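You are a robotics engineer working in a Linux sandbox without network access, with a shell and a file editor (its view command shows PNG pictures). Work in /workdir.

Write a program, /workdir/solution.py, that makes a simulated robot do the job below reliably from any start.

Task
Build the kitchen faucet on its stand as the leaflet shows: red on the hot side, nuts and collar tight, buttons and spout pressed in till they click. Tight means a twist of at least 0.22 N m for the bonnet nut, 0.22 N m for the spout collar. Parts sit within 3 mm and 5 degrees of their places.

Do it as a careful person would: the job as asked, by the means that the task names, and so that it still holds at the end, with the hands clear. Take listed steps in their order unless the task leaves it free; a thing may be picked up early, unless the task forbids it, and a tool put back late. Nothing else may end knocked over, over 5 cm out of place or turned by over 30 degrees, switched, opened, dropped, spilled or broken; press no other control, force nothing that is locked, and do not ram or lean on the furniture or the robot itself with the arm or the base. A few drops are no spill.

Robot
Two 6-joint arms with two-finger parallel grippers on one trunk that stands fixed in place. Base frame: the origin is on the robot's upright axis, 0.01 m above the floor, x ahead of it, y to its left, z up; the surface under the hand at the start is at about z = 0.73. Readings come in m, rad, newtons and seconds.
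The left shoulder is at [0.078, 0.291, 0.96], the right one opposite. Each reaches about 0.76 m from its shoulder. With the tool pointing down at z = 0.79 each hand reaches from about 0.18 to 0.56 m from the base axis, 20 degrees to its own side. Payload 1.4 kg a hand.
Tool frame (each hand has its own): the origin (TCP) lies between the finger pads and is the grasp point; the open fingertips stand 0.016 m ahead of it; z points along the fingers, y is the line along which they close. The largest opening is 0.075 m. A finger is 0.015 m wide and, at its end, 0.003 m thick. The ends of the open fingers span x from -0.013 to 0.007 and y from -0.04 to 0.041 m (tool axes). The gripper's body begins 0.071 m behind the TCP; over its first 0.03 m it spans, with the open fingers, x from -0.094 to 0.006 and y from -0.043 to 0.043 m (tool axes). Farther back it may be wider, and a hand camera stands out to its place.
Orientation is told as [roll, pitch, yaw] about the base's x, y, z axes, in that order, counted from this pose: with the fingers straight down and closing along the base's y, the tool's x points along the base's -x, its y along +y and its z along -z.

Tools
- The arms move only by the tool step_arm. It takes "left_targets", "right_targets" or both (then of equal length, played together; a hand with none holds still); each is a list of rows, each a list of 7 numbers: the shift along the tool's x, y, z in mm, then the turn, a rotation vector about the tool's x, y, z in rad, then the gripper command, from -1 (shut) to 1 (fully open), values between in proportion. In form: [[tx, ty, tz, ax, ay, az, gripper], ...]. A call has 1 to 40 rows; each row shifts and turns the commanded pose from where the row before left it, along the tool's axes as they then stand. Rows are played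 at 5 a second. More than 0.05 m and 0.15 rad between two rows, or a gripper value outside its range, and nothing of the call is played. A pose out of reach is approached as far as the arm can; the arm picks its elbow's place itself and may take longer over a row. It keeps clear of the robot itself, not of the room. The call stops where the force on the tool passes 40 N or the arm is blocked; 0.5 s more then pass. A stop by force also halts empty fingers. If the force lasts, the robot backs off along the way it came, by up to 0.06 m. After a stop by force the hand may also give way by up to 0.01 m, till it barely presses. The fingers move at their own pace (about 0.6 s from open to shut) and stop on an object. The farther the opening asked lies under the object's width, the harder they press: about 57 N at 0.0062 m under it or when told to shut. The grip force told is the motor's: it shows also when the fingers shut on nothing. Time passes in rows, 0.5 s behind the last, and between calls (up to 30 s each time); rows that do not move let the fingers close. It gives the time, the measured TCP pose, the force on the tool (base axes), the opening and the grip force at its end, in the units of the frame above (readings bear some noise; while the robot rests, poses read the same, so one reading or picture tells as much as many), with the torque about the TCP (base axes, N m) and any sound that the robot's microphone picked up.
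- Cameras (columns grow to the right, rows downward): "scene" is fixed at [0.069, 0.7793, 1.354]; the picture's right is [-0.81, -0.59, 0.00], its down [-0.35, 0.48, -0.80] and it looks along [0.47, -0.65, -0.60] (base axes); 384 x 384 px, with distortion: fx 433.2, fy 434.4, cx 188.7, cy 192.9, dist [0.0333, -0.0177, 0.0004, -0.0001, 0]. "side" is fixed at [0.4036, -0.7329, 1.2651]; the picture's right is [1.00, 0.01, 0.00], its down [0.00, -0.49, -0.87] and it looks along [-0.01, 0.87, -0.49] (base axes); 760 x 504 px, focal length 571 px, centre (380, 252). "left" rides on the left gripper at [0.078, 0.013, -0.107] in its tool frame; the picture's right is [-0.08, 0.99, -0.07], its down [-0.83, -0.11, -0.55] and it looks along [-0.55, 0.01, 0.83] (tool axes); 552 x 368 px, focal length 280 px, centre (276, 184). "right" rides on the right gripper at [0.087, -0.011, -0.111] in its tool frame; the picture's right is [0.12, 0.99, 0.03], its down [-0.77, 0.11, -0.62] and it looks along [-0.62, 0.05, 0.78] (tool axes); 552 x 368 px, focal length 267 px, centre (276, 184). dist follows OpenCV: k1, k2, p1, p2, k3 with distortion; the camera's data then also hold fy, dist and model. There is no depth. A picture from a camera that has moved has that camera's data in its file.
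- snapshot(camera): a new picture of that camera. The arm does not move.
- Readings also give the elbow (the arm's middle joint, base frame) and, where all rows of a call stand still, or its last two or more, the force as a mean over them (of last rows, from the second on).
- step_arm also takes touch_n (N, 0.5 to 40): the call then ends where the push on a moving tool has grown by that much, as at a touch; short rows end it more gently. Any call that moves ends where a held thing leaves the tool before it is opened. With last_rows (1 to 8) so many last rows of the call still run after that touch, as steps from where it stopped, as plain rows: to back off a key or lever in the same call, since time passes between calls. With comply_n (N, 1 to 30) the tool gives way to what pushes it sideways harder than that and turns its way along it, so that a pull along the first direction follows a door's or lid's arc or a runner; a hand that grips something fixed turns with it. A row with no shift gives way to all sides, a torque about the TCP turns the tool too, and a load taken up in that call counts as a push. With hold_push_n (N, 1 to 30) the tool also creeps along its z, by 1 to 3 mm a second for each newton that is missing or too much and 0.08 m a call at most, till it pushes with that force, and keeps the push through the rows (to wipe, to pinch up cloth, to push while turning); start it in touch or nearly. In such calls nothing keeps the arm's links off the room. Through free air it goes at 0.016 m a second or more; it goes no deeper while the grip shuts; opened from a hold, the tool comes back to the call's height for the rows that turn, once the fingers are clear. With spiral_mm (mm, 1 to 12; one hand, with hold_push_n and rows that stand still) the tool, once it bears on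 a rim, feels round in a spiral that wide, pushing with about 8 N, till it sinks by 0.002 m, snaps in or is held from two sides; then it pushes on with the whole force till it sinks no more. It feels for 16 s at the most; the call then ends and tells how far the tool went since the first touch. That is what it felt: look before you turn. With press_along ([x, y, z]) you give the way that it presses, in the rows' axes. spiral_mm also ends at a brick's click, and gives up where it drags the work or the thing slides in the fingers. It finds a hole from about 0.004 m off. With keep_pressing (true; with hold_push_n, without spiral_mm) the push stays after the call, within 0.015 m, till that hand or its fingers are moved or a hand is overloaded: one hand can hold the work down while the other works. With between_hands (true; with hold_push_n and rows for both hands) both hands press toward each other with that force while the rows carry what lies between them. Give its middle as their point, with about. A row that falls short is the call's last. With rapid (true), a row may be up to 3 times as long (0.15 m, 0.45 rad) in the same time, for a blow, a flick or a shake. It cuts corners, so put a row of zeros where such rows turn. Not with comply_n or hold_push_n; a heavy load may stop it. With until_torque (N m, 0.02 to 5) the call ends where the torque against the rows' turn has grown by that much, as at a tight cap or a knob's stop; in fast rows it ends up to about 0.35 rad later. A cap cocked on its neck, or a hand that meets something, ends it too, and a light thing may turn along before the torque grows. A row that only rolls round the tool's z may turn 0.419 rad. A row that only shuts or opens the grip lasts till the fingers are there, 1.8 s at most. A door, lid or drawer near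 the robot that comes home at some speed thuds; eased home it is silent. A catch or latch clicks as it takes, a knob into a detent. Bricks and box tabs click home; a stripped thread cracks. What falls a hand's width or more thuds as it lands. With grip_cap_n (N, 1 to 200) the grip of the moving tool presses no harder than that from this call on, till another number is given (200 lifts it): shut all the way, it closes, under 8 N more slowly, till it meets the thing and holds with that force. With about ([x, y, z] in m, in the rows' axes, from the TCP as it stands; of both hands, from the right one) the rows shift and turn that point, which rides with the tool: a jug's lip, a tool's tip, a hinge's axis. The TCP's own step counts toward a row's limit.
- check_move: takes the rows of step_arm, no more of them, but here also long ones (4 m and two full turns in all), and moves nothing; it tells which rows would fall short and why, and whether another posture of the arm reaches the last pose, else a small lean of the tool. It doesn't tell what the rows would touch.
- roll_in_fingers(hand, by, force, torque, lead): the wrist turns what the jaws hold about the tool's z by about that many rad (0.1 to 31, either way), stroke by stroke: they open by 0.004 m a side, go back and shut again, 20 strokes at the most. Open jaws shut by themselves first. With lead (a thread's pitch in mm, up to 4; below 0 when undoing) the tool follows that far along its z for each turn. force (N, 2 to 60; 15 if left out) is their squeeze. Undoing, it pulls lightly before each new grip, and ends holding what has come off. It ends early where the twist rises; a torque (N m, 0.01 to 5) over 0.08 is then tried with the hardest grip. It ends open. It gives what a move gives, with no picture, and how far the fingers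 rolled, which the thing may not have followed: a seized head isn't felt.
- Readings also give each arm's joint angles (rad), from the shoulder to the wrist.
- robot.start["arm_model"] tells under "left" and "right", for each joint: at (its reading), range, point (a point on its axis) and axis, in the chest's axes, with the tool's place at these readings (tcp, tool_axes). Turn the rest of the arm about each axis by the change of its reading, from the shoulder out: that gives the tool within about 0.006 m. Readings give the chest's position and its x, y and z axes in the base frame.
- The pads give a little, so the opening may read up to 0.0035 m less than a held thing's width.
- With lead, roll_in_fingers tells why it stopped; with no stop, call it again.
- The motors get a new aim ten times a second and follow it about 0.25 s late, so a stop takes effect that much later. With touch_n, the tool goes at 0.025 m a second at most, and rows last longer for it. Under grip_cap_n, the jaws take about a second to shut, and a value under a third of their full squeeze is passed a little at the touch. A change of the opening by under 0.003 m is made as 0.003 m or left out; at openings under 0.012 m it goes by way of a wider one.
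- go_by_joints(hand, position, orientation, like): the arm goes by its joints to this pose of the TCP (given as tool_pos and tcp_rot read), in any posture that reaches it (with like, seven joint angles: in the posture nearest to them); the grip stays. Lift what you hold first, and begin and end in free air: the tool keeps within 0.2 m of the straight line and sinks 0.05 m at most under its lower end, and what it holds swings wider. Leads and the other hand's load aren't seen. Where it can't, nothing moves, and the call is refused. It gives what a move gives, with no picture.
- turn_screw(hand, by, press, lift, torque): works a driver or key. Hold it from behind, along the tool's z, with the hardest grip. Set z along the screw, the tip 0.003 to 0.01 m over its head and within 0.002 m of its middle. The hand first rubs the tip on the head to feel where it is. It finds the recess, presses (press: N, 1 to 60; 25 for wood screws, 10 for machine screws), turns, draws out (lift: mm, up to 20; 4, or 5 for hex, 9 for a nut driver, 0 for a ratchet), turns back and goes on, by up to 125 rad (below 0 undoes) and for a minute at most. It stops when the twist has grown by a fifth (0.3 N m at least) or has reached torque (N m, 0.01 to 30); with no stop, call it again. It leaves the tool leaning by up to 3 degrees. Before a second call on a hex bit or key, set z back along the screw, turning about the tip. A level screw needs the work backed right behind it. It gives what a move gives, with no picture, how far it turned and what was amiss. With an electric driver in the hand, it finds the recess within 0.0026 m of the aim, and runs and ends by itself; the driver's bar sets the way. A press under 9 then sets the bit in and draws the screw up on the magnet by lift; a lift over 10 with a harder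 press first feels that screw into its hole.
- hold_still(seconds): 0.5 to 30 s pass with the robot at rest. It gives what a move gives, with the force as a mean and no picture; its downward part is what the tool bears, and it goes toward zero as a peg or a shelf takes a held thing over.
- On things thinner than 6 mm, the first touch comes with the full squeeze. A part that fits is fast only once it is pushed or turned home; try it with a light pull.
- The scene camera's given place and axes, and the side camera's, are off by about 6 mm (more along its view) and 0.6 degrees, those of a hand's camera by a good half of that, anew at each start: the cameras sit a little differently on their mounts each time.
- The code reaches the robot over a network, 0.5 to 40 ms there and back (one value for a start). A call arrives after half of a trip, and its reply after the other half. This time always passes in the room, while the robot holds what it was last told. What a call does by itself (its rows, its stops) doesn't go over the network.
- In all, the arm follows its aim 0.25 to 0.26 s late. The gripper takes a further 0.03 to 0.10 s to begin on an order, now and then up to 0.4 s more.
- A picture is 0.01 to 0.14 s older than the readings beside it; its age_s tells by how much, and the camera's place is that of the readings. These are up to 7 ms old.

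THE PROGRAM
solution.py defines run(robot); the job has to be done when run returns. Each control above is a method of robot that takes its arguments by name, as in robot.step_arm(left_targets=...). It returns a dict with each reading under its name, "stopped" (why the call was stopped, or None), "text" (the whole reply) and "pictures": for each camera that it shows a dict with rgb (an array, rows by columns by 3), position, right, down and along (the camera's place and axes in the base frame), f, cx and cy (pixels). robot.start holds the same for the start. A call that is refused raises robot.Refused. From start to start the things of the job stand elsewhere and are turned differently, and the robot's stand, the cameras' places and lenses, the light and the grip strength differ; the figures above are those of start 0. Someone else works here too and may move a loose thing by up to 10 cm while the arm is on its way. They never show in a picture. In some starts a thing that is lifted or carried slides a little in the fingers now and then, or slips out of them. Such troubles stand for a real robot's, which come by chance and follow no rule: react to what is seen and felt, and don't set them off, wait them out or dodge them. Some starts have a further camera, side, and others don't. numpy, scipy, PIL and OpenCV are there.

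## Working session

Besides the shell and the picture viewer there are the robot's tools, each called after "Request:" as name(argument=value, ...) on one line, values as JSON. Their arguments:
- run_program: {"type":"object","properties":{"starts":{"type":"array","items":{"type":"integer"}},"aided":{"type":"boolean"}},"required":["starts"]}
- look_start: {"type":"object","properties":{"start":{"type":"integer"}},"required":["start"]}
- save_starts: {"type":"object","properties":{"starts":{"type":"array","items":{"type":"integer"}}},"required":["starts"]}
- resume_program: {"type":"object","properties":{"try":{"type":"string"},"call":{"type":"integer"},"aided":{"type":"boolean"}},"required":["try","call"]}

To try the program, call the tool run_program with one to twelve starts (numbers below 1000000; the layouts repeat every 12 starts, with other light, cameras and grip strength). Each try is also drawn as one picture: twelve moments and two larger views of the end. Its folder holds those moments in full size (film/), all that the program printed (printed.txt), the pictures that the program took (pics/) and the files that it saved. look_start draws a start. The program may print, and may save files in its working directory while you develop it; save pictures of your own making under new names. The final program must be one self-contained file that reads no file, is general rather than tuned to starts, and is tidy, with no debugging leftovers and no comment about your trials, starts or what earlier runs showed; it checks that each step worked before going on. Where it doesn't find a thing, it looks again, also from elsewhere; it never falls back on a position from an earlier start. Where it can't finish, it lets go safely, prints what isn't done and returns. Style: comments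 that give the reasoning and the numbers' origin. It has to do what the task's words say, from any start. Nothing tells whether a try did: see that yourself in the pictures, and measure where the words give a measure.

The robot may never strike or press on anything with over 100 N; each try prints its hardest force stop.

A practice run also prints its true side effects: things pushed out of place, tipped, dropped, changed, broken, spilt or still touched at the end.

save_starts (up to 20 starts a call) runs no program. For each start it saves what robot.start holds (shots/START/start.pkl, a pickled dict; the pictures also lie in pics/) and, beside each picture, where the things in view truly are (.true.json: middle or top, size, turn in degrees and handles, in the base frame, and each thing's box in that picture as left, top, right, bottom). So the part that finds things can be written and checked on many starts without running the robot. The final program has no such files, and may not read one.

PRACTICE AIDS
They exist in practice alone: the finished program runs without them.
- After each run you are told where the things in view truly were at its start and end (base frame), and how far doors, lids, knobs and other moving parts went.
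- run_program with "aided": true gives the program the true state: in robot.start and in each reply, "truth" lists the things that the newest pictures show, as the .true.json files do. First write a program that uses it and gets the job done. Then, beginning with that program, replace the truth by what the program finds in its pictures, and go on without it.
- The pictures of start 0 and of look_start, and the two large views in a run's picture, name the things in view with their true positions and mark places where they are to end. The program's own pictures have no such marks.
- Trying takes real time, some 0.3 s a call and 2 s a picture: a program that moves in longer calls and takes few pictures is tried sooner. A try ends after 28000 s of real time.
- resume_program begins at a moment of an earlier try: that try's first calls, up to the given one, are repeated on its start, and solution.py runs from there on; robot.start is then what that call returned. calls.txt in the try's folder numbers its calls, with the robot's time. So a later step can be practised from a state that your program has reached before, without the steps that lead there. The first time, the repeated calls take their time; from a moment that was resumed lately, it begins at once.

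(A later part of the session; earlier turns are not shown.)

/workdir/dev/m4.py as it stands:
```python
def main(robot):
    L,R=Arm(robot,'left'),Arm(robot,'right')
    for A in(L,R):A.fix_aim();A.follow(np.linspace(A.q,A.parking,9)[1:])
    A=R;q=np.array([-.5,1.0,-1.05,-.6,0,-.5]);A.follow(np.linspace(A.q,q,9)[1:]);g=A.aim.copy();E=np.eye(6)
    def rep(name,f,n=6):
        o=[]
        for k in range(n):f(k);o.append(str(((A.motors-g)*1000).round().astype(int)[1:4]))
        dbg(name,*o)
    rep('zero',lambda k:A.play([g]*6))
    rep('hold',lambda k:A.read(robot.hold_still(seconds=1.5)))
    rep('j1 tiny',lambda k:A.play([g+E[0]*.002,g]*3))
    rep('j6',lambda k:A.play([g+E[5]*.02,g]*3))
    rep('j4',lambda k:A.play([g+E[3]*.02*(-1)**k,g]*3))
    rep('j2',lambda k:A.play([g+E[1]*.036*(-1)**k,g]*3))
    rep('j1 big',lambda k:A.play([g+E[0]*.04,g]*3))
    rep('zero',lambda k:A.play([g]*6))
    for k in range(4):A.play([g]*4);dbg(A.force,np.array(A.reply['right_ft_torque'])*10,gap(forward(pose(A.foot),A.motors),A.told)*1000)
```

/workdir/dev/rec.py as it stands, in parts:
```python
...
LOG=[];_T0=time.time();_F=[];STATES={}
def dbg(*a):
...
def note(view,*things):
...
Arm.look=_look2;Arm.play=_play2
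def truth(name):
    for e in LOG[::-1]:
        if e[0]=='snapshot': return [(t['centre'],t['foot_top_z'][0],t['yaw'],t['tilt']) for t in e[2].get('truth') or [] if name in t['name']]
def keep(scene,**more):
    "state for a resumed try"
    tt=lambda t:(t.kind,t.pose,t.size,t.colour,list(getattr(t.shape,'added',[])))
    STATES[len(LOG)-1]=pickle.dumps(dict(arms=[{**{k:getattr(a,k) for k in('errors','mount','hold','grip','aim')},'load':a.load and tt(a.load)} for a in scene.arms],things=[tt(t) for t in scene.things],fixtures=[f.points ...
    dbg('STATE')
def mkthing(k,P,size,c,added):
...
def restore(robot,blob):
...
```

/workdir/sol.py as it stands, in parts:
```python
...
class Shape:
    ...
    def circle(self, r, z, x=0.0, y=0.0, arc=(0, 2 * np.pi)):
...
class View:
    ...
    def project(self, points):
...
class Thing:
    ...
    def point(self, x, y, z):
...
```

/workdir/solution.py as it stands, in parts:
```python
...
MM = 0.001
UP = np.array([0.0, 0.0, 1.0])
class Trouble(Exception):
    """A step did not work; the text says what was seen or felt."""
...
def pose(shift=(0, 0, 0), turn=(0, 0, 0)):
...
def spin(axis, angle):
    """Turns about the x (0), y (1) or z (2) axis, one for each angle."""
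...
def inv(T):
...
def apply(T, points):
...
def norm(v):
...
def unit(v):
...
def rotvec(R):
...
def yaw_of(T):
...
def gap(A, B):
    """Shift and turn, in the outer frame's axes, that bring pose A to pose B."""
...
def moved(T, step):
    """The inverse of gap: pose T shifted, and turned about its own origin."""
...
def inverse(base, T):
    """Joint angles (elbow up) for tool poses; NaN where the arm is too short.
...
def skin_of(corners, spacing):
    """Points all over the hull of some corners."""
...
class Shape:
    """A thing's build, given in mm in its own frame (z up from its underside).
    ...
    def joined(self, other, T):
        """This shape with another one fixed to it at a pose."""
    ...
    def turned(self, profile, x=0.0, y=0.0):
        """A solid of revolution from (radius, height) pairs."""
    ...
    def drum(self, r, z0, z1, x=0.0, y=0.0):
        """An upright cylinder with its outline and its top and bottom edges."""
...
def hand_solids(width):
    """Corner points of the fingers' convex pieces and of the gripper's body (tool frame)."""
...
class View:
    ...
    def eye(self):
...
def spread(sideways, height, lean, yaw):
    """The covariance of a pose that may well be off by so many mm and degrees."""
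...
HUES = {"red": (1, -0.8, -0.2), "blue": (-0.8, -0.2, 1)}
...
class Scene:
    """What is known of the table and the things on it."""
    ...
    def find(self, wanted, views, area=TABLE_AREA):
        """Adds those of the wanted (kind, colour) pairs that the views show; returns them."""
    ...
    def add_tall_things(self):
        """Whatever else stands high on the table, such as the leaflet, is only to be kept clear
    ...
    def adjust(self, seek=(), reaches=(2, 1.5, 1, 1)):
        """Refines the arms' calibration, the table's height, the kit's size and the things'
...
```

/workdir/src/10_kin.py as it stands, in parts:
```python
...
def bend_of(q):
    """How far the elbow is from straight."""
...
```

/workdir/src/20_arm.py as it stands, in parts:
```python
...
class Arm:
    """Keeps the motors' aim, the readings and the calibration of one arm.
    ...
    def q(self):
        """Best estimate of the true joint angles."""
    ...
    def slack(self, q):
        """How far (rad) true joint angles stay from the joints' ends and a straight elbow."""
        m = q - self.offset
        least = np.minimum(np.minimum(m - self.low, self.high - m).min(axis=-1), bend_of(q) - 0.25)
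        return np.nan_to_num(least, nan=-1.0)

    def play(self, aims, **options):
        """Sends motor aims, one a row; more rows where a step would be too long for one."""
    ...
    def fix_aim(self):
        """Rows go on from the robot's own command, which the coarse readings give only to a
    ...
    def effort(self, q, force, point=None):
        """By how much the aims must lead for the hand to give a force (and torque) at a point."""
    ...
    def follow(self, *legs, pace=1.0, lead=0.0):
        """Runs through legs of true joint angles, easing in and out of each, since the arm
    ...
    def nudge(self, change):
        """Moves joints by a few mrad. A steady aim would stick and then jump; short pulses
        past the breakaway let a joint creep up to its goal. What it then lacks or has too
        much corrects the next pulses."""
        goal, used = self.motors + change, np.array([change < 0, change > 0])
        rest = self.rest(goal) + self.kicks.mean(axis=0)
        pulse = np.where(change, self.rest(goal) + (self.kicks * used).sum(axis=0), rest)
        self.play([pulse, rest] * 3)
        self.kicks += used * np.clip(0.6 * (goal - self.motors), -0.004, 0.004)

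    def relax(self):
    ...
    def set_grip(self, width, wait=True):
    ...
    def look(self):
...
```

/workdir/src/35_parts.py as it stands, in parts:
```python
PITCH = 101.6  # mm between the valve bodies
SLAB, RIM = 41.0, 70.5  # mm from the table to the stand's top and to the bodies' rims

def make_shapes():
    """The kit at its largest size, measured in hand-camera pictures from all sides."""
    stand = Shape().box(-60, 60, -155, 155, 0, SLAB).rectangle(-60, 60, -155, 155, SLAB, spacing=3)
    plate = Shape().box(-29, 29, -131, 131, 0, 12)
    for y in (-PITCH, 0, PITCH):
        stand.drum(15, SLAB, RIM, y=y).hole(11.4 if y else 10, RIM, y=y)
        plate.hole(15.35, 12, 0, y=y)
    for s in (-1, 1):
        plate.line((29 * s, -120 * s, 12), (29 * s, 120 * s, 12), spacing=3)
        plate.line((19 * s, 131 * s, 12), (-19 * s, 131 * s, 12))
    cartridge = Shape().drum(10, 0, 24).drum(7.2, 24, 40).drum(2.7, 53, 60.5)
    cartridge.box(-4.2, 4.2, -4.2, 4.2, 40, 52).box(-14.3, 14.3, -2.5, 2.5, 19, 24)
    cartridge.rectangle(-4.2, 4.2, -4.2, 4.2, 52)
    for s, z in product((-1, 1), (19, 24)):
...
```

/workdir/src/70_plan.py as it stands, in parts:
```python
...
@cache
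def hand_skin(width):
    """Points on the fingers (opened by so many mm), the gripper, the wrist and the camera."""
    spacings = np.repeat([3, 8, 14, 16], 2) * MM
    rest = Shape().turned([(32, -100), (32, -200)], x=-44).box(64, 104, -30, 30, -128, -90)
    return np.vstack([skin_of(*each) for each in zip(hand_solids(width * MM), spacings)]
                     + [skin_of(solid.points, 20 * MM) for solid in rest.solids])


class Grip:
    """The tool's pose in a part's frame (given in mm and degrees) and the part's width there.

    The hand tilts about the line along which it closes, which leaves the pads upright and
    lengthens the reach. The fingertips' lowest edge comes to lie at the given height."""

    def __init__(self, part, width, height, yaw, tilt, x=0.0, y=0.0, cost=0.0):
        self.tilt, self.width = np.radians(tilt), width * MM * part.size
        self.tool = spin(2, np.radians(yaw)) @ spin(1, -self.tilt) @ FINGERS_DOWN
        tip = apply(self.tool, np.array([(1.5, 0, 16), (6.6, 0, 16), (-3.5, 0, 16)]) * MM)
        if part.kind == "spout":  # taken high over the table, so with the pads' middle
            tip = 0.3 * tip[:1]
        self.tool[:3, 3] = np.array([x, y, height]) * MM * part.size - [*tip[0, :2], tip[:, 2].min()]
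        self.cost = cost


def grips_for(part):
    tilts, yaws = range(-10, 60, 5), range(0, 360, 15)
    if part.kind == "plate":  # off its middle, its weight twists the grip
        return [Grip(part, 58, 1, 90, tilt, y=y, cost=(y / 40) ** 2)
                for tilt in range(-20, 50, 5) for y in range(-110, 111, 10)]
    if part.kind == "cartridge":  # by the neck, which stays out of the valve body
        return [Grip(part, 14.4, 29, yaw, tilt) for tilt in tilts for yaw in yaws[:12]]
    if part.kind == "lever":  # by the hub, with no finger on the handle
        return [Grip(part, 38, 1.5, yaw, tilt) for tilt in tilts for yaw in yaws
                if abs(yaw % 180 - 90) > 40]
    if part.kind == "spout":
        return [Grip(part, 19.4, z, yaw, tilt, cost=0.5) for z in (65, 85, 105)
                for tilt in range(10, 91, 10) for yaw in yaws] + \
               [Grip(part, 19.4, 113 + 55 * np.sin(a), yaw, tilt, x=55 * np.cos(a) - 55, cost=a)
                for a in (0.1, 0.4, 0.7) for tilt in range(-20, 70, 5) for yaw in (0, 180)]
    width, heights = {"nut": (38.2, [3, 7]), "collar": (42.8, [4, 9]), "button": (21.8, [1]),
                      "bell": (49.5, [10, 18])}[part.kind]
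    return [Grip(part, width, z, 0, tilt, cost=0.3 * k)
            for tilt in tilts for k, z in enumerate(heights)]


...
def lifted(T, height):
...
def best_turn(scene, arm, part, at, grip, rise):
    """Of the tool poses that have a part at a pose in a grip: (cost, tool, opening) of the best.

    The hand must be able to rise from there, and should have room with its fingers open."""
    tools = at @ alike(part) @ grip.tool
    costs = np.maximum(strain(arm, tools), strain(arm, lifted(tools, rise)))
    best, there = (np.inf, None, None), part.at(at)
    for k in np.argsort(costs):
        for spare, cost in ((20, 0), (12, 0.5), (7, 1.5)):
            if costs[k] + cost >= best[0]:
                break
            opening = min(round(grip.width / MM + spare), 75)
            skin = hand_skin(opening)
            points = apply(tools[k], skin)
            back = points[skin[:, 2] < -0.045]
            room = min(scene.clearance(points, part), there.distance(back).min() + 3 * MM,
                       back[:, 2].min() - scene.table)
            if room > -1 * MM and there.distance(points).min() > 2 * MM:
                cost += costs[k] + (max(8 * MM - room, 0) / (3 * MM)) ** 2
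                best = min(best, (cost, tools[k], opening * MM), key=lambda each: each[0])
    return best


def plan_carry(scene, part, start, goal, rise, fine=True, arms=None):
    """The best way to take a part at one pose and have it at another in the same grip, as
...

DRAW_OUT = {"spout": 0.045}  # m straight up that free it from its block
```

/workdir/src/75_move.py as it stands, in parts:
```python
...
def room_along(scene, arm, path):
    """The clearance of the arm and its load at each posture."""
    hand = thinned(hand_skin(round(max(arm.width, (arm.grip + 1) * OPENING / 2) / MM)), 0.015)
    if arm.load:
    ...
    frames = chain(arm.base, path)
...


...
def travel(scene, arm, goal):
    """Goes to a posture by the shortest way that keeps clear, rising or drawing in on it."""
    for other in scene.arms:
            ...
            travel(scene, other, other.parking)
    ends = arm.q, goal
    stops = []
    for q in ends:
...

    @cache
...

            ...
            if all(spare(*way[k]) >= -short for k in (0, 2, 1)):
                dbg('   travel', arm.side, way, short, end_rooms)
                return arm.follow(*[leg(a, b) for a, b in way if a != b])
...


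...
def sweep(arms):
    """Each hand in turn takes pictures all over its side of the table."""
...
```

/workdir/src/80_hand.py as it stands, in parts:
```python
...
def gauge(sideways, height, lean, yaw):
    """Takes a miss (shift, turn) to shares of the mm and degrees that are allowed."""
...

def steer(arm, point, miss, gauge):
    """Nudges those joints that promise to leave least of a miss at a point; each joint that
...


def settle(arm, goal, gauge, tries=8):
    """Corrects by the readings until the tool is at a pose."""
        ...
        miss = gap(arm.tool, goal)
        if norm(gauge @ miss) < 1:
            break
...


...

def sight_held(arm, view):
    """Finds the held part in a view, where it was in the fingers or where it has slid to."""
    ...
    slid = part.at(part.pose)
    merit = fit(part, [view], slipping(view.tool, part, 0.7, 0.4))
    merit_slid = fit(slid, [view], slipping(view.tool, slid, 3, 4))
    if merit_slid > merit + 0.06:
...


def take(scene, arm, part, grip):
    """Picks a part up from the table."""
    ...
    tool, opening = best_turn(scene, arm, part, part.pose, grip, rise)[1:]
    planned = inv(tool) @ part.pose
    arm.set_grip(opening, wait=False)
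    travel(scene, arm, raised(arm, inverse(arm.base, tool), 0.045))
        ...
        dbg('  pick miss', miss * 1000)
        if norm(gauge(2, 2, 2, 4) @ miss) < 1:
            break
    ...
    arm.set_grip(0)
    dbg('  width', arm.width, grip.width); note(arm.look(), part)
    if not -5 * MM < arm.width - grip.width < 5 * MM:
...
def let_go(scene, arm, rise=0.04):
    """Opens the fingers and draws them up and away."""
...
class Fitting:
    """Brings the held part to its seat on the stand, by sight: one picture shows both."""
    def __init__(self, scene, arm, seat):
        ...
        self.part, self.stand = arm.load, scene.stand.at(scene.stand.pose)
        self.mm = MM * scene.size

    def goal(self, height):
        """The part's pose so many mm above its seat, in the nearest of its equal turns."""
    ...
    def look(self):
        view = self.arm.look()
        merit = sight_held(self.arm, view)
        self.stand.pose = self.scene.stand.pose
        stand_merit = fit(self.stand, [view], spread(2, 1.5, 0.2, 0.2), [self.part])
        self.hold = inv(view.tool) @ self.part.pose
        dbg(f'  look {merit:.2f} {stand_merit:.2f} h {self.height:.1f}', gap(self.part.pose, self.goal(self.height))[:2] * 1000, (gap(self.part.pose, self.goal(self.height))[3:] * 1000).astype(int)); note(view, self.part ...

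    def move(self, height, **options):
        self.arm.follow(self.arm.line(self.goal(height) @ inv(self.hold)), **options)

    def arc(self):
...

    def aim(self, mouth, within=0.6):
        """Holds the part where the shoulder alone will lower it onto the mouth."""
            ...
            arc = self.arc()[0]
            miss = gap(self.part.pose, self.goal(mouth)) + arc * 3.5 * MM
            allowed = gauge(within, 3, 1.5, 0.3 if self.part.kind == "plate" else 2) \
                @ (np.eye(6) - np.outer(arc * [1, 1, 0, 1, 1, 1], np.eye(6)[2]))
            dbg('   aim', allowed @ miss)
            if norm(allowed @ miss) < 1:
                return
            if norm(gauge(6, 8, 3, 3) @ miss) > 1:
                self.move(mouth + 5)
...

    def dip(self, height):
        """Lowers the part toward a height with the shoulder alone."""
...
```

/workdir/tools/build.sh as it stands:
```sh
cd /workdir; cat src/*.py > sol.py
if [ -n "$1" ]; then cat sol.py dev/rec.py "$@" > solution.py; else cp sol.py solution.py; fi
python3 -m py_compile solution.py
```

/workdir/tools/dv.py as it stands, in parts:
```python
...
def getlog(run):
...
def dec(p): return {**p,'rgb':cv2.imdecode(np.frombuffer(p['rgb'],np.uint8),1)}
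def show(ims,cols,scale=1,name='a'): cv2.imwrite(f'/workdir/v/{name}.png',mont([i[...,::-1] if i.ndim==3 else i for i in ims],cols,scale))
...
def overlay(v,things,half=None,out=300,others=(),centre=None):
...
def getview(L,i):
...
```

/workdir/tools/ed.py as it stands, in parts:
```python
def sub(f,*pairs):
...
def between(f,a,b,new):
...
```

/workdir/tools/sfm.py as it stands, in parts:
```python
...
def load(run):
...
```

Request:
run_program(starts=[0,5], aided=true)

```text
start 0: the program ran to its end; ended at 260 s after 135 calls; force stops 0; side effects: fct cartridge hot is still touched; picture: runs/013_start0/film.png
truly, at the start (base frame, m): deck plate middle [0.591, 0.14, 0.748], turned -79.0 degrees; hot cartridge middle [0.318, 0.411, 0.761], turned 73.0 degrees; trim bell middle [0.548, -0.078, 0.747], turned -118.0 degrees; faucet lever middle [0.342, 0.079, 0.738], turned 149.0 degrees; cold cartridge middle [0.525, 0.473, 0.761], turned -48.0 degrees; trim bell middle [0.397, -0.263, 0.747], turned 13.0 degrees; faucet lever middle [0.37, -0.053, 0.738], turned 108.0 degrees; bonnet nut middle [0.229, 0.372, 0.739], turned -168.0 degrees; hot button middle [0.532, 0.294, 0.736], turned -15.0 degrees; bonnet nut middle [0.386, 0.131, 0.739], turned -21.0 degrees; cold button middle [0.486, 0.432, 0.736], turned -110.0 degrees; spout collar middle [0.408, 0.36, 0.743], turned -81.0 degrees; gooseneck spout middle [0.637, -0.205, 0.821], turned -173.0 degrees
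truly, at the end (base frame, m): deck plate middle [0.475, 0.141, 0.778], turned -83.0 degrees; hot cartridge middle [0.318, 0.408, 0.778], turned 73.0 degrees; trim bell middle [0.548, -0.078, 0.747], turned -118.0 degrees; faucet lever middle [0.342, 0.079, 0.738], turned 149.0 degrees; cold cartridge middle [0.525, 0.473, 0.761], turned -48.0 degrees; trim bell middle [0.397, -0.263, 0.747], turned 13.0 degrees; faucet lever middle [0.37, -0.053, 0.738], turned 108.0 degrees; bonnet nut middle [0.229, 0.372, 0.739], turned -168.0 degrees; hot button middle [0.532, 0.294, 0.736], turned -15.0 degrees; bonnet nut middle [0.386, 0.131, 0.739], turned -21.0 degrees; cold button middle [0.486, 0.432, 0.736], turned -110.0 degrees; spout collar middle [0.408, 0.36, 0.743], turned -81.0 degrees; gooseneck spout middle [0.637, -0.205, 0.821], turned -173.0 degrees
ifted(tool@inv(grip.tool)@inv(arm.hold),rise)))
    ~~~~~~^^^^^^^^^^^^^^^^^^^^^^^^^^^^^^^^^^^^^^^^^^^^^^^^^^^^^^^^^^^^^^^^^^^^^^^^
  File "solution.py", line 1357, in travel
    raise Trouble(f"there is no clear way for the {arm.side} arm")
<run_path>.Trouble: there is no clear way for the left arm

start 5: the program ran to its end; ended at 226 s after 98 calls; force stops 0; side effects: none; picture: runs/013_start5/film.png
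truly, at the start (base frame, m): deck plate middle [0.585, 0.202, 0.748], turned -88.0 degrees; hot cartridge middle [0.334, 0.574, 0.76], turned -163.0 degrees; trim bell middle [0.348, 0.175, 0.746], turned 37.0 degrees; faucet lever middle [0.428, -0.22, 0.738], turned -53.0 degrees; cold cartridge middle [0.398, 0.418, 0.76], turned 41.0 degrees; trim bell middle [0.206, 0.402, 0.746], turned 113.0 degrees; faucet lever middle [0.62, 0.006, 0.738], turned -154.0 degrees; bonnet nut middle [0.267, 0.275, 0.739], turned 157.0 degrees; hot button middle [0.301, 0.469, 0.736], turned 69.0 degrees; bonnet nut middle [0.569, 0.621, 0.739], turned -117.0 degrees; cold button middle [0.574, 0.392, 0.736], turned 157.0 degrees; spout collar middle [0.374, -0.045, 0.743], turned 125.0 degrees; gooseneck spout middle [0.614, -0.142, 0.819], turned -172.0 degrees
truly, at the end (base frame, m): deck plate middle [0.587, 0.202, 0.748], turned -88.0 degrees; hot cartridge middle [0.334, 0.574, 0.76], turned -163.0 degrees; trim bell middle [0.348, 0.175, 0.746], turned 37.0 degrees; faucet lever middle [0.428, -0.22, 0.738], turned -53.0 degrees; cold cartridge middle [0.398, 0.418, 0.76], turned 41.0 degrees; trim bell middle [0.206, 0.402, 0.746], turned 113.0 degrees; faucet lever middle [0.62, 0.006, 0.738], turned -154.0 degrees; bonnet nut middle [0.267, 0.275, 0.739], turned 157.0 degrees; hot button middle [0.301, 0.469, 0.736], turned 69.0 degrees; bonnet nut middle [0.569, 0.621, 0.739], turned -117.0 degrees; cold button middle [0.574, 0.392, 0.736], turned 157.0 degrees; spout collar middle [0.374, -0.045, 0.743], turned 125.0 degrees; gooseneck spout middle [0.614, -0.142, 0.819], turned -172.0 degrees; leaflet middle [0.741, 0.305, 0.856], turned -81.0 degrees
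] * 3)
    ~~~~~~~~~^^^^^^^^^^^^^^^^^^^
  File "solution.py", line 1619, in _play2
    try: _play(self,aims,**k)
         ~~~~~^^^^^^^^^^^^^^^
  File "solution.py", line 250, in play
    raise Trouble(reply["stopped"] or f"the {self.side} arm fell short")
<run_path>.Trouble: the left arm fell short
```

```bash
cd /workdir && for s in 0 5; do grep -v " aim \| look \|travel\|STATE\|loose\|pick miss" runs/013_start$s/dbg.txt | cut -c1-200 | tail -n +2; done
```

```text
65 PART plate 9.661932316625746 left -20.0
78 width 0.0575 0.05755817493465795
81 held 0.74 [0.3 0. -0.3 -2.6 -6.5 6.4]
109 DIP -7.063460205755554 [([0.475, 0.141, 0.798], 0.791, -83.0, 0)]
111 DOWN 2.5677662006970157 [([0.475, 0.141, 0.778], 0.772, -83.0, 0)] [-1.4 -0.2 1.4]
116 [([0.475, 0.141, 0.778], 0.772, -83.0, 0)]
116 PART red cartridge 1.0631383296344903 left 0.0
132 width 0.0134 0.014290305501018527
135 held 0.57 [-0.3 -0.2 -0.3 3.6 -13. 7.7]
65 PART plate 11.524461726284766 left -20.0
98 >> step_arm ["left hand out of reach, approached as far as the arm can: row 4 (row 4: the arm can't take that pose from this posture; short by 0.01 m and 0.017 rad)"]
98 Traceback (most recent call last): File "solution.py", line 1645, in run try: main(Rec(robot)) ~~~~^^^^^^^^^^^^ File "solution.py", line 1662, in main take(S,arm,part,grip) ~~~~^^^^^^^^^^^^^^^^^ Fi
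```

```bash
cd /workdir && grep " look " runs/013_start0/dbg.txt | cut -c1-200; grep "pick miss" runs/013_start5/dbg.txt; cat > tools/moves.py <<'E'
from dv import *
L=getlog(sys.argv[1]);a,b=map(int,sys.argv[2:4])
I=lambda v:' '.join(str((v*1000).round().astype(int)).split()).replace('[ ','[')
for i,(n,kw,d,x) in enumerate(L):
    if 'aims' in x and a<=i<=b:
        g=x['aims'][-1];print(i,x['by'][:3],f"b{bend_of(g):.2f}",I(g-x['before']),I(x['after']-x['before']),I(x['aims'][0]-g) if x['by']=='nudge' else '')
E
./py tools/moves.py 013_start0 83 110;./py tools/moves.py 013_start5 68 82
```

```text
83 look 0.66 0.74 h 35.3 [5.5 -2.1] [-16 -25 0]
85 look 0.64 0.71 h 33.3 [2.3 -0.5] [-11 -3 0]
87 look 0.66 0.74 h 33.4 [-0.8 0.1] [-10 15 -4]
89 look 0.66 0.74 h 33.3 [-0.8 0.1] [-9 15 -3]
91 look 0.66 0.74 h 33.4 [-0.8 0.2] [-10 15 -3]
93 look 0.66 0.74 h 33.4 [-0.8 0.2] [-10 15 -3]
95 look 0.66 0.75 h 33.3 [-0.6 0.2] [-9 16 -1]
97 look 0.66 0.74 h 33.3 [-0.6 0.3] [-9 16 -1]
99 look 0.66 0.74 h 33.1 [-0.6 0.2] [-10 15 -1]
101 look 0.65 0.74 h 33.0 [-0.5 0.4] [-9 15 -1]
103 look 0.65 0.75 h 32.9 [-0.5 0.3] [-8 15 -1]
105 look 0.65 0.75 h 32.9 [-0.5 0.4] [-8 14 -1]
107 look 0.65 0.75 h 32.9 [-0.4 0.5] [-9 15 -1]
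109 look 0.59 0.71 h 22.4 [1.1 1.7] [-3 -3 2]
111 look 0.46 0.59 h 2.6 [0.8 1.9] [-1 3 8]
73 pick miss [0.9 -2.2 1.4 9.7 -2.6 -3.5]
82 pick miss [-1.7 0.6 -4.1 5.7 5.5 -0.9]
91 pick miss [-0.9 0.1 11.3 9.8 -18.4 7.1]
84 fol b1.42 [0 -3 3 -43 -23 0] [-2 5 7 -29 -3 2] 
86 nud b1.42 [0 -6 -5 -23 -15 0] [0 2 -2 -16 0 0] [0 36 0 -19 0 0]
88 nud b1.42 [0 -8 -5 -9 -15 -4] [0 0 2 -2 0 -2] [0 0 0 -20 0 -19]
90 nud b1.42 [0 -8 -5 -9 -15 -4] [0 0 0 0 0 0] [0 0 0 -20 0 -20]
92 nud b1.42 [0 -8 -5 -10 -15 -5] [0 0 0 0 0 0] [0 0 0 -21 0 -21]
94 nud b1.42 [0 -8 -5 -11 -15 -6] [-2 0 0 0 0 -2] [0 0 0 -22 0 -22]
96 nud b1.42 [0 -8 -5 -12 -15 -3] [0 0 0 0 0 0] [0 0 0 -23 0 0]
98 nud b1.42 [0 -8 -5 -13 -14 -3] [0 0 0 2 1 0] [0 0 0 -24 20 0]
100 nud b1.42 [0 -8 -5 -14 -15 -3] [0 0 0 -2 0 0] [0 0 0 -25 0 0]
102 nud b1.42 [0 -8 -5 -15 -14 -3] [0 0 0 0 0 0] [0 0 0 -26 20 0]
104 nud b1.42 [0 -8 -5 -15 -13 -3] [0 0 0 0 0 0] [0 0 0 -26 21 0]
106 nud b1.42 [0 -8 -5 -16 -13 -3] [-2 0 0 0 2 0] [0 0 0 -27 21 0]
108 dip b1.42 [0 25 -5 -14 -14 -3] [-1 25 0 -10 0 2] 
110 fol b1.44 [5 46 19 -85 -15 -2] [1 40 22 -67 -2 2] 
68 fol b0.35 [-2 39 41 -59 -8 -3] [-1 28 41 -56 -2 -7] 
69 nud b0.35 [0 9 0 0 -12 4] [1 -4 20 -9 -5 4] [0 36 0 0 -20 20]
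70 fol b0.37 [-2 37 1 -38 -1 0] [-1 39 -6 -20 0 0] 
71 nud b0.37 [0 10 0 -20 -8 -3] [0 1 4 -28 -4 -4] [0 37 0 -20 -21 -19]
72 nud b0.37 [0 9 0 9 -2 3] [1 7 -5 12 0 6] [0 39 0 18 0 19]
74 nud b0.37 [0 3 0 -4 -15 -3] [2 -1 5 -9 -7 -4] [0 0 0 -16 -21 -18]
75 nud b0.37 [-5 0 0 2 -4 2] [-2 -4 7 2 0 0] [-10 -39 0 0 0 18]
76 nud b0.38 [-5 0 0 -3 -4 7] [-5 2 -5 0 0 5] [-11 -38 0 -15 0 18]
77 nud b0.37 [-1 -3 0 0 9 5] [4 -2 -2 7 9 2] [0 -40 0 0 23 19]
78 nud b0.37 [-6 1 0 -7 -4 1] [-2 2 0 -11 -4 0] [-11 0 0 -16 -24 0]
79 nud b0.37 [-2 1 0 5 -9 -1] [0 3 0 14 -8 -3] [0 0 0 15 -23 -19]
80 nud b0.37 [-2 -4 0 -11 5 3] [0 0 -14 -5 7 3] [0 -41 0 -13 23 19]
81 nud b0.36 [-5 -1 0 3 9 1] [-4 -1 -14 16 8 0] [-12 0 0 15 23 0]
```

```bash
cd /workdir && cat > /tmp/a.py <<'E'
from dv import *
import json
L=getlog('013_start0')
ims=[]
for i in(107,109,111):
    v,T=getview(L,i);ims+=[overlay(v,T,half=45,out=380,centre=v.project(T[0].point(0,0,12)))]
st=L[0][2];p=dec(st['pictures']['side']);R=np.c_[p['right'],p['down'],p['along']]
c=st['pictures']['right'];e=np.array(c['position']);pr=lambda X:((X-p['position'])@R)[:2]/((X-p['position'])@R)[2]*p['f']+[p['cx'],p['cy']]
im=cv2.resize(p['rgb'],None,fx=2.5,fy=2.5,interpolation=cv2.INTER_CUBIC)
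for X in(e,e-.025*np.array(c['along']),np.array(st['right_tool_pos'])):cv2.circle(im,tuple((pr(X)*2.5).astype(int)),2,(255,0,0),-1)
u=(pr(e)*2.5).astype(int);ims.append(im[u[1]-100:u[1]+280,u[0]-100:u[0]+280])
show(ims,4)
E
./py /tmp/a.py
```

```text
(no output)
```

View /workdir/v/a.png

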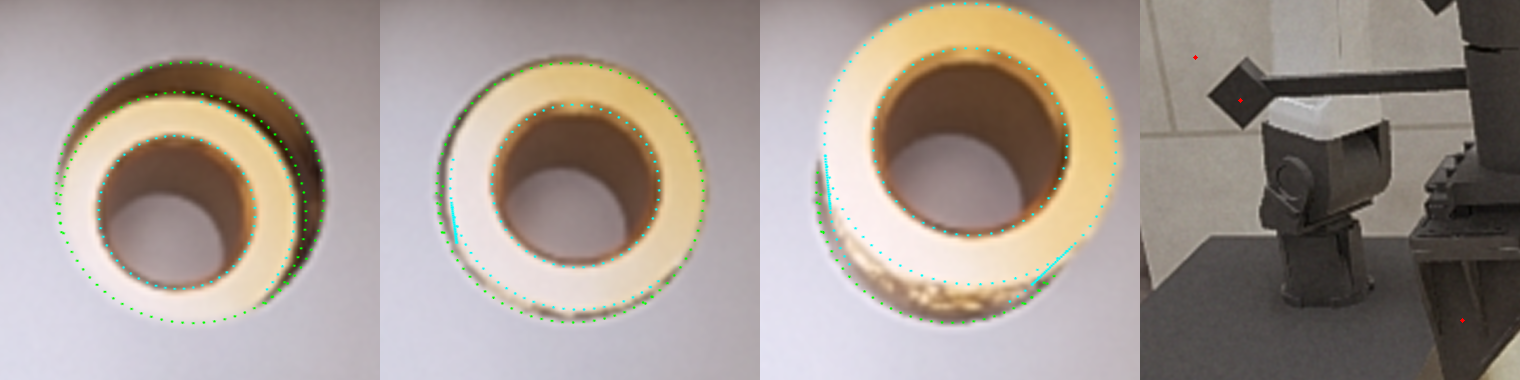

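```bash
cd /workdir
PYTHONPATH=tools python3 - <<'E'
from ed import *
sub('src/20_arm.py','''        self.kicks += used * np.clip(0.6 * (goal - self.motors), -0.004, 0.004)
''','''        lack = goal - self.motors
        stuck = lack * change > 0.9 * change ** 2
        self.kicks += used * np.clip(0.6 * lack + 0.0015 * stuck * np.sign(change), -0.004, 0.004)
''','bend_of(q) - 0.25)','bend_of(q) - 0.3)')
sub('src/35_parts.py','SLAB, RIM = 41.0, 70.5','SLAB, RIM = 41.5, 71.0','stand.drum(15,','stand.drum(14.7,')
between('src/70_plan.py','@cache\ndef hand_skin','class Grip','''@cache
def hand_skin(arm, width):
    """Points on the fingers (opened by so many mm), the gripper, the wrist and the camera,
    which is a cube of 21 mm on a stick."""
    wrist = Shape().turned([(32, -100), (32, -200)], x=-44).solids[0].points
    cube = apply(arm.mount, np.array(list(product((-12, 12), repeat=3))) * MM)
    spacings = np.r_[np.repeat([3, 8, 14, 16], 2), 20, 12] * MM
    return np.vstack([skin_of(*each) for each in zip(hand_solids(width * MM) + [wrist, cube], spacings)]
                     + [np.linspace(arm.mount[:3, 3], arm.mount[:3, 3] * UP, 8)])


''')
sub('src/70_plan.py','hand_skin(opening)','hand_skin(arm, opening)','''    return [Grip(part, width, z, 0, tilt, cost=0.3 * k)
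''','''    # At a tilt of 15 degrees the wrist stands right over the part and can turn it far.
    return [Grip(part, width, z, 0, tilt, cost=0.3 * k + (part.kind in THREADED) * (tilt / 15 - 1) ** 2)
''','''DRAW_OUT =''','''THREADED = ("nut", "collar")
DRAW_OUT =''')
sub('src/75_move.py','hand_skin(round(','hand_skin(arm, round(','''    ends = arm.q, goal
''','''    if not arm.aim_known:
        arm.fix_aim()
    ends = arm.q, goal
''',"way, short, end_rooms)","way, short, end_rooms * 1000)")
sub('src/80_hand.py','''    planned = inv(tool) @ part.pose
''','''    planned = inv(grip.tool)
    part.pose = tool @ planned
''',"if norm(gauge @ miss) < 1:","if within(gauge, miss):","if norm(gauge(2, 2, 2, 4) @ miss) < 1:","if within(gauge(2, 2, 2, 4), miss):",
"def steer(",'''def within(gauge, miss):
    return np.abs(gauge @ miss).max() < 1


def steer(''',"def aim(self, mouth, within=0.6)","def aim(self, mouth, play=0.45)","gauge(within, 3, 1.5,","gauge(play, 2.5, 1.2,","if norm(allowed @ miss) < 1:","if within(allowed, miss):","if norm(gauge(6, 8, 3, 3) @ miss) > 1:","if not within(gauge(7, 7, 3, 3), miss):",
'''        self.mm = MM * scene.size
''','''        self.mm = MM * scene.size
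        self.farther, self.doubt = 0.0, 2.0  # mm that the part is farther off than it looks
''','''        self.hold = inv(view.tool) @ self.part.pose
''','''        note(view, self.part, self.stand)
        self.sight = unit(self.part.place - view.eye)
        self.part.pose = moved(self.part.pose, self.sight * self.farther * MM)
        self.hold = inv(view.tool) @ self.part.pose
''',"; note(view, self.part, self.stand)","","miss = gap(self.part.pose, self.goal(mouth)) + arc * 3.5 * MM","miss = gap(self.part.pose, self.goal(mouth)) + arc * 4.5 * MM",
"merit = sight_held(self.arm, view)","merit = sight_held(self.arm, view, [self.stand])","def sight_held(arm, view):","def sight_held(arm, view, others):","part, 0.7, 0.4))","part, 0.7, 0.4), others)","slid, 3, 4))","slid, 3, 4), others)","spread(2, 1.5, 0.2, 0.2)","spread(1.5, 0.8, 0.2, 0.2)","; note(arm.look(), part)","")
open('src/80_hand.py','a').write('''    def enter(self, mouth, depth=9, play=0.45):
        """Gets the part past a mouth. Each time it comes to rest on the edge, its height is
        known, and with that the one thing a picture tells badly: how far off it is."""
        for _ in range(6):
            self.aim(mouth, play)
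            self.dip(mouth - depth)
            dbg('DIP', mouth, round(self.height - mouth, 1), round(self.farther, 1), truth(self.part))
            if self.height < mouth - 3.5:
                return
            gain = self.doubt ** 2 * self.sight[2] / ((self.doubt * self.sight[2]) ** 2 + 0.5 ** 2)
            self.farther += gain * np.clip(mouth - self.height, -3, 3)
            self.doubt *= np.sqrt(1 - gain * self.sight[2])
        raise Trouble(f"the {self.part} does not go on")

    def press(self, force, rows=6):
        arm = self.arm
        rest, lead = arm.rest(arm.motors), arm.effort(arm.q, -UP * force, self.part.place)
        arm.play([rest + lead * t for t in np.linspace(0, 1, rows + 1)[1:]])

''')
between('dev/rec.py','def truth','def keep','''def truth(part):
    "truth of the same kind nearest to the part: xy mm, foot over table, yaw, tilt"
    table=min(t['foot_top_z'][0] for e in LOG for t in e[2].get('truth') or [{'foot_top_z':[9]}])
    for e in LOG[::-1]:
        if e[0]=='snapshot':
            c=[t for t in e[2].get('truth') or [] if t['name'].endswith(part.kind)]
            if not c:return None
            t=min(c,key=lambda t:norm(t['centre']-part.place));return 'T',round(t['centre'][0]*1000),round(t['centre'][1]*1000),round((t['foot_top_z'][0]-table)*1000),t['yaw'],t['tilt']
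''')
E
cat > dev/m3.py <<'E'
def survey(robot):
    arms=[Arm(robot,'left'),Arm(robot,'right')]
    V=sweep(arms);S=Scene(arms,V)
    S.stand,=S.find([('stand',None)],V);S.adjust(seek=(4,2))
    S.find([(k,None) for k in('plate','strip','block')],V);S.adjust()
    S.find([(k,None) for k in('nut','nut','bell','bell','lever','lever','collar','spout')]+[(k,c) for k in('cartridge','button') for c in HUES],V);S.adjust();S.add_tall_things()
    dbg(len(S.things),S.size,S.table,S.stand.place*1000)
    return S
STEPS=(('plate',None,0,41.5,[29.5]),('cartridge','red',1,47,[24]),('cartridge','blue',-1,47,[24]),('nut',None,1,55,[28,16]),('nut',None,-1,55,[28,16]),('collar',None,0,55,[16]),
 ('bell',None,1,53.5,[15]),('bell',None,-1,53.5,[15]),('lever',None,1,87,[12]),('lever',None,-1,87,[12]),('button','red',1,102.5,[5]),('button','blue',-1,102.5,[5]),('spout',None,0,52,[29,19]))
RISE=dict(nut=65,bell=66,lever=33)
def strokes(S,F,part):
    arm=F.arm;axis=F.goal(0);arm.load=None;local=inv(F.hold);h=F.height;axis=axis@spin(2,yaw_of(inv(axis)@F.part.pose))
    for k in range(8):
        arm.relax();arm.set_grip(arm.width+.012)
        a=np.arange(-60,61)*.1;tools=axis@pose(UP*h*F.mm)@spin(2,a)@local;q=inverse(arm.base,tools);ok=arm.slack(q)>.15
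        now=60+np.argmin(norm(rotvec((inv(tools[29:92])@arm.tool)[:,:3,:3])))-31;lab=ndimage.label(ok)[0];now=min(np.flatnonzero(ok),key=lambda i:abs(i-now));span=np.flatnonzero(lab==lab[now])
        arm.follow(q[now:span[-1]+1]);settle(arm,tools[span[-1]],gauge(1.5,2,1.5,5))
        arm.grip=-1;arm.play([arm.aim],grip_cap_n=15);arm.look();t0=truth(part)
        _p=arm.play;arm.play=lambda aims:_p(aims[:-1]);arm.follow(q[span[::-1]],lead=arm.effort(arm.q,-UP*3)*[1,1,1,0,0,0]);del arm.play
        lag=arm.aim-arm.motors;arm.look();dbg('STROKE',len(span)*.1,lag*1000,round(arm.width,4),arm.reply[arm.side+'_ft_torque'],t0,truth(part))
        if abs(lag[5])>.03:break
        h=max(h-1,0)
    arm.relax();arm.play([arm.aim]*4,grip_cap_n=200)
    for tq in TORQUES:
        m=arm.motors.copy();arm.play([m+t*arm.effort(arm.q,np.r_[0,0,0,0,0,-tq]) for t in(.3,.6,1,1,1)]);arm.look();dbg('TORQUE',tq,(arm.motors-m)*1000,arm.reply[arm.side+'_ft_torque'],truth(part))
TORQUES=(.4,.5,.6)
def main(robot):
    if 'BLOB' in globals(): S,more=restore(robot,BLOB)
    else: S,more=survey(robot),dict(n=0)
    for n,(kind,colour,y,seat,mouths) in list(enumerate(STEPS))[more['n']:]:
        keep(S,n=n)
        T=pose(np.array([0,y*PITCH,seat])*MM*S.size,UP*y*np.pi/2*(kind=='lever'));rise=RISE.get(kind,mouths[0]+15)*MM
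        c,arm,grip,part=min([(*plan_carry(S,t,t.pose,S.stand.pose@T,rise),t) for t in S.things if (t.kind,t.colour)==(kind,colour)],key=lambda e:e[0]);dbg('PART',part,round(c,1),arm.side,round(np.degrees(grip.tilt)))
        take(S,arm,part,grip)
        tool=best_turn(S,arm,part,S.stand.pose@T,grip,rise)[1]
        travel(S,arm,inverse(arm.base,lifted(tool@inv(grip.tool)@inv(arm.hold),rise)))
        F=Fitting(S,arm,T);F.look()
        if kind in RISE: settle(arm,F.goal(RISE[kind]-5)@inv(F.hold),gauge(1.2,5,1.5,2));F.look()
        for m in mouths:
            if kind=='button':F.aim(m);F.dip(m-7)
            else:F.enter(m)
        if kind not in THREADED and kind!='button':F.move(-2,pace=.3)
        for f in ((8,20,30,40) if kind in('button','spout') else (8,)):
            F.press(f);F.look();dbg('PRESS',f,round(F.height,1),truth(part),arm.force)
        if kind in THREADED:strokes(S,F,part)
        let_go(S,arm);S.stand.shape=S.stand.shape.joined(part.shape,pose(T[:3,3]/S.size,rotvec(T[:3,:3])));arm.look();dbg('END',truth(part))
E
sed -i "s/dbg('STATE')/dbg('STATE',more)/" dev/rec.py
cat > tools/resume.sh <<'E'
# tools/resume.sh RUN CALL main.py : builds solution.py with that state embedded
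cd /workdir; python3 -c "
import pickle,base64
print('BLOB=base64.b64decode(%r)'%base64.b64encode(pickle.load(open('runs/$1/states.pkl','rb'))[$2]))" > /tmp/blob.py; tools/build.sh $3 /tmp/blob.py
E
cat > tools/d.sh <<'E'
cd /workdir; for r in "$@"; do echo "== $r"; grep -v " aim \| look \|travel\|loose\|pick miss\|held\|width" runs/$r/dbg.txt | sed "s/Traceback.*\(File.*File.*\)/TB \1/; s/[~^]//g; s/('T', /(/g" | cut -c1-260; done
E
chmod +x tools/*.sh; tools/build.sh dev/m3.py
```

```text
(no output)
```

Request:
run_program(starts=[0,9], aided=true)

```text
start 0: the program ran to its end; ended at 322 s after 176 calls; force stops 0; side effects: none; picture: runs/014_start0/film.png
truly, at the start (base frame, m): deck plate middle [0.591, 0.14, 0.748], turned -79.0 degrees; hot cartridge middle [0.318, 0.411, 0.761], turned 73.0 degrees; trim bell middle [0.548, -0.078, 0.747], turned -118.0 degrees; faucet lever middle [0.342, 0.079, 0.738], turned 149.0 degrees; cold cartridge middle [0.525, 0.473, 0.761], turned -48.0 degrees; trim bell middle [0.397, -0.263, 0.747], turned 13.0 degrees; faucet lever middle [0.37, -0.053, 0.738], turned 108.0 degrees; bonnet nut middle [0.229, 0.372, 0.739], turned -168.0 degrees; hot button middle [0.532, 0.294, 0.736], turned -15.0 degrees; bonnet nut middle [0.386, 0.131, 0.739], turned -21.0 degrees; cold button middle [0.486, 0.432, 0.736], turned -110.0 degrees; spout collar middle [0.408, 0.36, 0.743], turned -81.0 degrees; gooseneck spout middle [0.637, -0.205, 0.821], turned -173.0 degrees
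truly, at the end (base frame, m): deck plate middle [0.476, 0.141, 0.778], turned -83.0 degrees; hot cartridge middle [0.463, 0.242, 0.82], turned 97.0 degrees; trim bell middle [0.548, -0.078, 0.747], turned -118.0 degrees; faucet lever middle [0.342, 0.079, 0.738], turned 149.0 degrees; cold cartridge middle [0.491, 0.047, 0.824], turned -80.0 degrees; trim bell middle [0.397, -0.263, 0.747], turned 13.0 degrees; faucet lever middle [0.37, -0.053, 0.738], turned 108.0 degrees; bonnet nut middle [0.229, 0.372, 0.739], turned -168.0 degrees; hot button middle [0.532, 0.294, 0.736], turned -15.0 degrees; bonnet nut middle [0.386, 0.131, 0.739], turned -21.0 degrees; cold button middle [0.486, 0.432, 0.736], turned -110.0 degrees; spout collar middle [0.408, 0.36, 0.743], turned -81.0 degrees; gooseneck spout middle [0.637, -0.205, 0.821], turned -173.0 degrees
^^^^^^^^^^^^^^^^^^^^^^^^^^^^^^^^^^^^^^^
  File "solution.py", line 1655, in _play2
    try: _play(self,aims,**k)
         ~~~~~^^^^^^^^^^^^^^^
  File "solution.py", line 250, in play
    raise Trouble(reply["stopped"] or f"the {self.side} arm fell short")
<run_path>.Trouble: the left arm fell short

start 9: the program ran to its end; ended at 432 s after 303 calls; force stops 0; side effects: fct cartridge cold is still touched; picture: runs/014_start9/film.png
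truly, at the start (base frame, m): deck plate middle [0.568, 0.212, 0.755], turned -68.0 degrees; hot cartridge middle [0.351, 0.159, 0.766], turned -27.0 degrees; trim bell middle [0.668, -0.101, 0.753], turned -179.0 degrees; faucet lever middle [0.355, -0.13, 0.745], turned 175.0 degrees; cold cartridge middle [0.512, 0.357, 0.766], turned 135.0 degrees; trim bell middle [0.505, -0.02, 0.753], turned 15.0 degrees; faucet lever middle [0.293, 0.062, 0.745], turned 148.0 degrees; bonnet nut middle [0.657, 0.495, 0.746], turned 137.0 degrees; hot button middle [0.359, 0.283, 0.743], turned -88.0 degrees; bonnet nut middle [0.287, 0.276, 0.746], turned -135.0 degrees; cold button middle [0.439, 0.441, 0.743], turned -74.0 degrees; spout collar middle [0.384, 0.38, 0.75], turned -108.0 degrees; gooseneck spout middle [0.621, -0.147, 0.824], turned -171.0 degrees
truly, at the end (base frame, m): deck plate middle [0.448, 0.2, 0.783], turned -81.0 degrees; hot cartridge middle [0.433, 0.293, 0.823], turned -82.0 degrees; trim bell middle [0.668, -0.101, 0.753], turned -179.0 degrees; faucet lever middle [0.355, -0.13, 0.745], turned 175.0 degrees; cold cartridge middle [0.463, 0.105, 0.831], turned 99.0 degrees; trim bell middle [0.505, -0.02, 0.753], turned 15.0 degrees; faucet lever middle [0.293, 0.062, 0.745], turned 148.0 degrees; bonnet nut middle [0.657, 0.495, 0.746], turned 137.0 degrees; hot button middle [0.359, 0.283, 0.743], turned -88.0 degrees; bonnet nut middle [0.287, 0.276, 0.746], turned -135.0 degrees; cold button middle [0.439, 0.441, 0.743], turned -74.0 degrees; spout collar middle [0.384, 0.38, 0.75], turned -108.0 degrees; gooseneck spout middle [0.621, -0.147, 0.824], turned -171.0 degrees; leaflet middle [0.755, 0.233, 0.865], turned -88.0 degrees
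line 1686, in run
    try: main(Rec(robot))
         ~~~~^^^^^^^^^^^^
  File "solution.py", line 1730, in main
    else:F.enter(m)
         ~~~~~~~^^^
  File "solution.py", line 1622, in enter
    raise Trouble(f"the {self.part} does not go on")
<run_path>.Trouble: the blue cartridge does not go on
```

```bash
cd /workdir && tools/d.sh 014_start0 014_start9
```

```text
== 014_start0
65 16 0.9951398704543348 0.7354173953884202 [482.8 143. 735.4]
65 STATE {'n': 0}
65 PART plate 9.7 left -20
95 DIP 29.5 3.4 0.0 (478, 142, 72, -83.0, 0)
107 DIP 29.5 -6.8 2.9 (475, 142, 64, -82.0, 1)
110 PRESS 8 -0.3 (476, 141, 42, -83.0, 0) [0.9 0.5 4.1]
114 END (476, 141, 42, -83.0, 0)
114 STATE {'n': 1}
114 PART red cartridge 1.1 left 0
140 DIP 24 -6.9 0.0 (463, 243, 64, 97.0, 2)
143 PRESS 8 12.5 (463, 242, 60, 97.0, 2) [-1.4 0.3 5.3]
147 END (463, 242, 60, 97.0, 2)
147 STATE {'n': 2}
147 PART blue cartridge 1.5 left 15
164 DIP 24 -7.4 0.0 (489, 41, 64, -81.0, 1)
167 PRESS 8 16.5 (489, 42, 64, -82.0, 0) [-2.2 0.8 5.6]
171 END (489, 41, 64, -82.0, 0)
171 STATE {'n': 3}
171 PART nut 0.5 left 10
176 >> step_arm ["left hand out of reach, approached as far as the arm can: row 2 (row 2: the arm would meet the robot's body; short by 0.008 m and 0.017 rad)"]
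176 TB File "solution.py", line 1655, in _play2 try: _play(self,aims,**k)  File "solution.py", line 250, in play raise Trouble(reply["stopped"] or f"the {self.side} arm fell short") <run_path>.Trouble: the left arm fell short
== 014_start9
65 16 0.9396426766939335 0.7466877621730834 [437.9 190.9 746.7]
65 STATE {'n': 0}
65 PART plate 6.0 left 15
104 DIP 29.5 2.8 0.0 (450, 201, 68, -81.0, 0)
118 DIP 29.5 -6.8 3.5 (448, 199, 61, -81.0, 1)
121 PRESS 8 -1.0 (448, 200, 40, -81.0, 0) [-0.2 -1.4 2.3]
125 END (448, 200, 40, -81.0, 0)
125 STATE {'n': 1}
125 PART red cartridge 1.3 left -5
156 DIP 24 -2.7 0.0 (434, 293, 65, -84.0, 1)
170 DIP 24 -3.4 -2.8 (433, 293, 62, -83.0, 0)
186 DIP 24 -3.7 -4.3 (434, 293, 61, -82.0, 1)
189 PRESS 8 15.6 (433, 293, 57, -82.0, 1) [0.8 -0.8 7.2]
193 END (433, 293, 57, -82.0, 1)
193 STATE {'n': 2}
193 PART blue cartridge 1.2 left 5
215 DIP 24 -1.0 0.0 (460, 106, 68, 99.0, 1)
221 DIP 24 -2.9 -1.0 (464, 105, 65, 99.0, 0)
235 DIP 24 -1.5 -2.6 (464, 104, 65, 98.0, 1)
261 DIP 24 -0.5 -3.2 (462, 105, 66, 98.0, 2)
277 DIP 24 -3.3 -3.3 (464, 104, 63, 98.0, 1)
303 DIP 24 0.0 -4.0 (463, 105, 65, 99.0, 1)
303 TB File "solution.py", line 1730, in main else:F.enter(m)  File "solution.py", line 1622, in enter raise Trouble(f"the {self.part} does not go on") <run_path>.Trouble: the blue cartridge does not go on
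```

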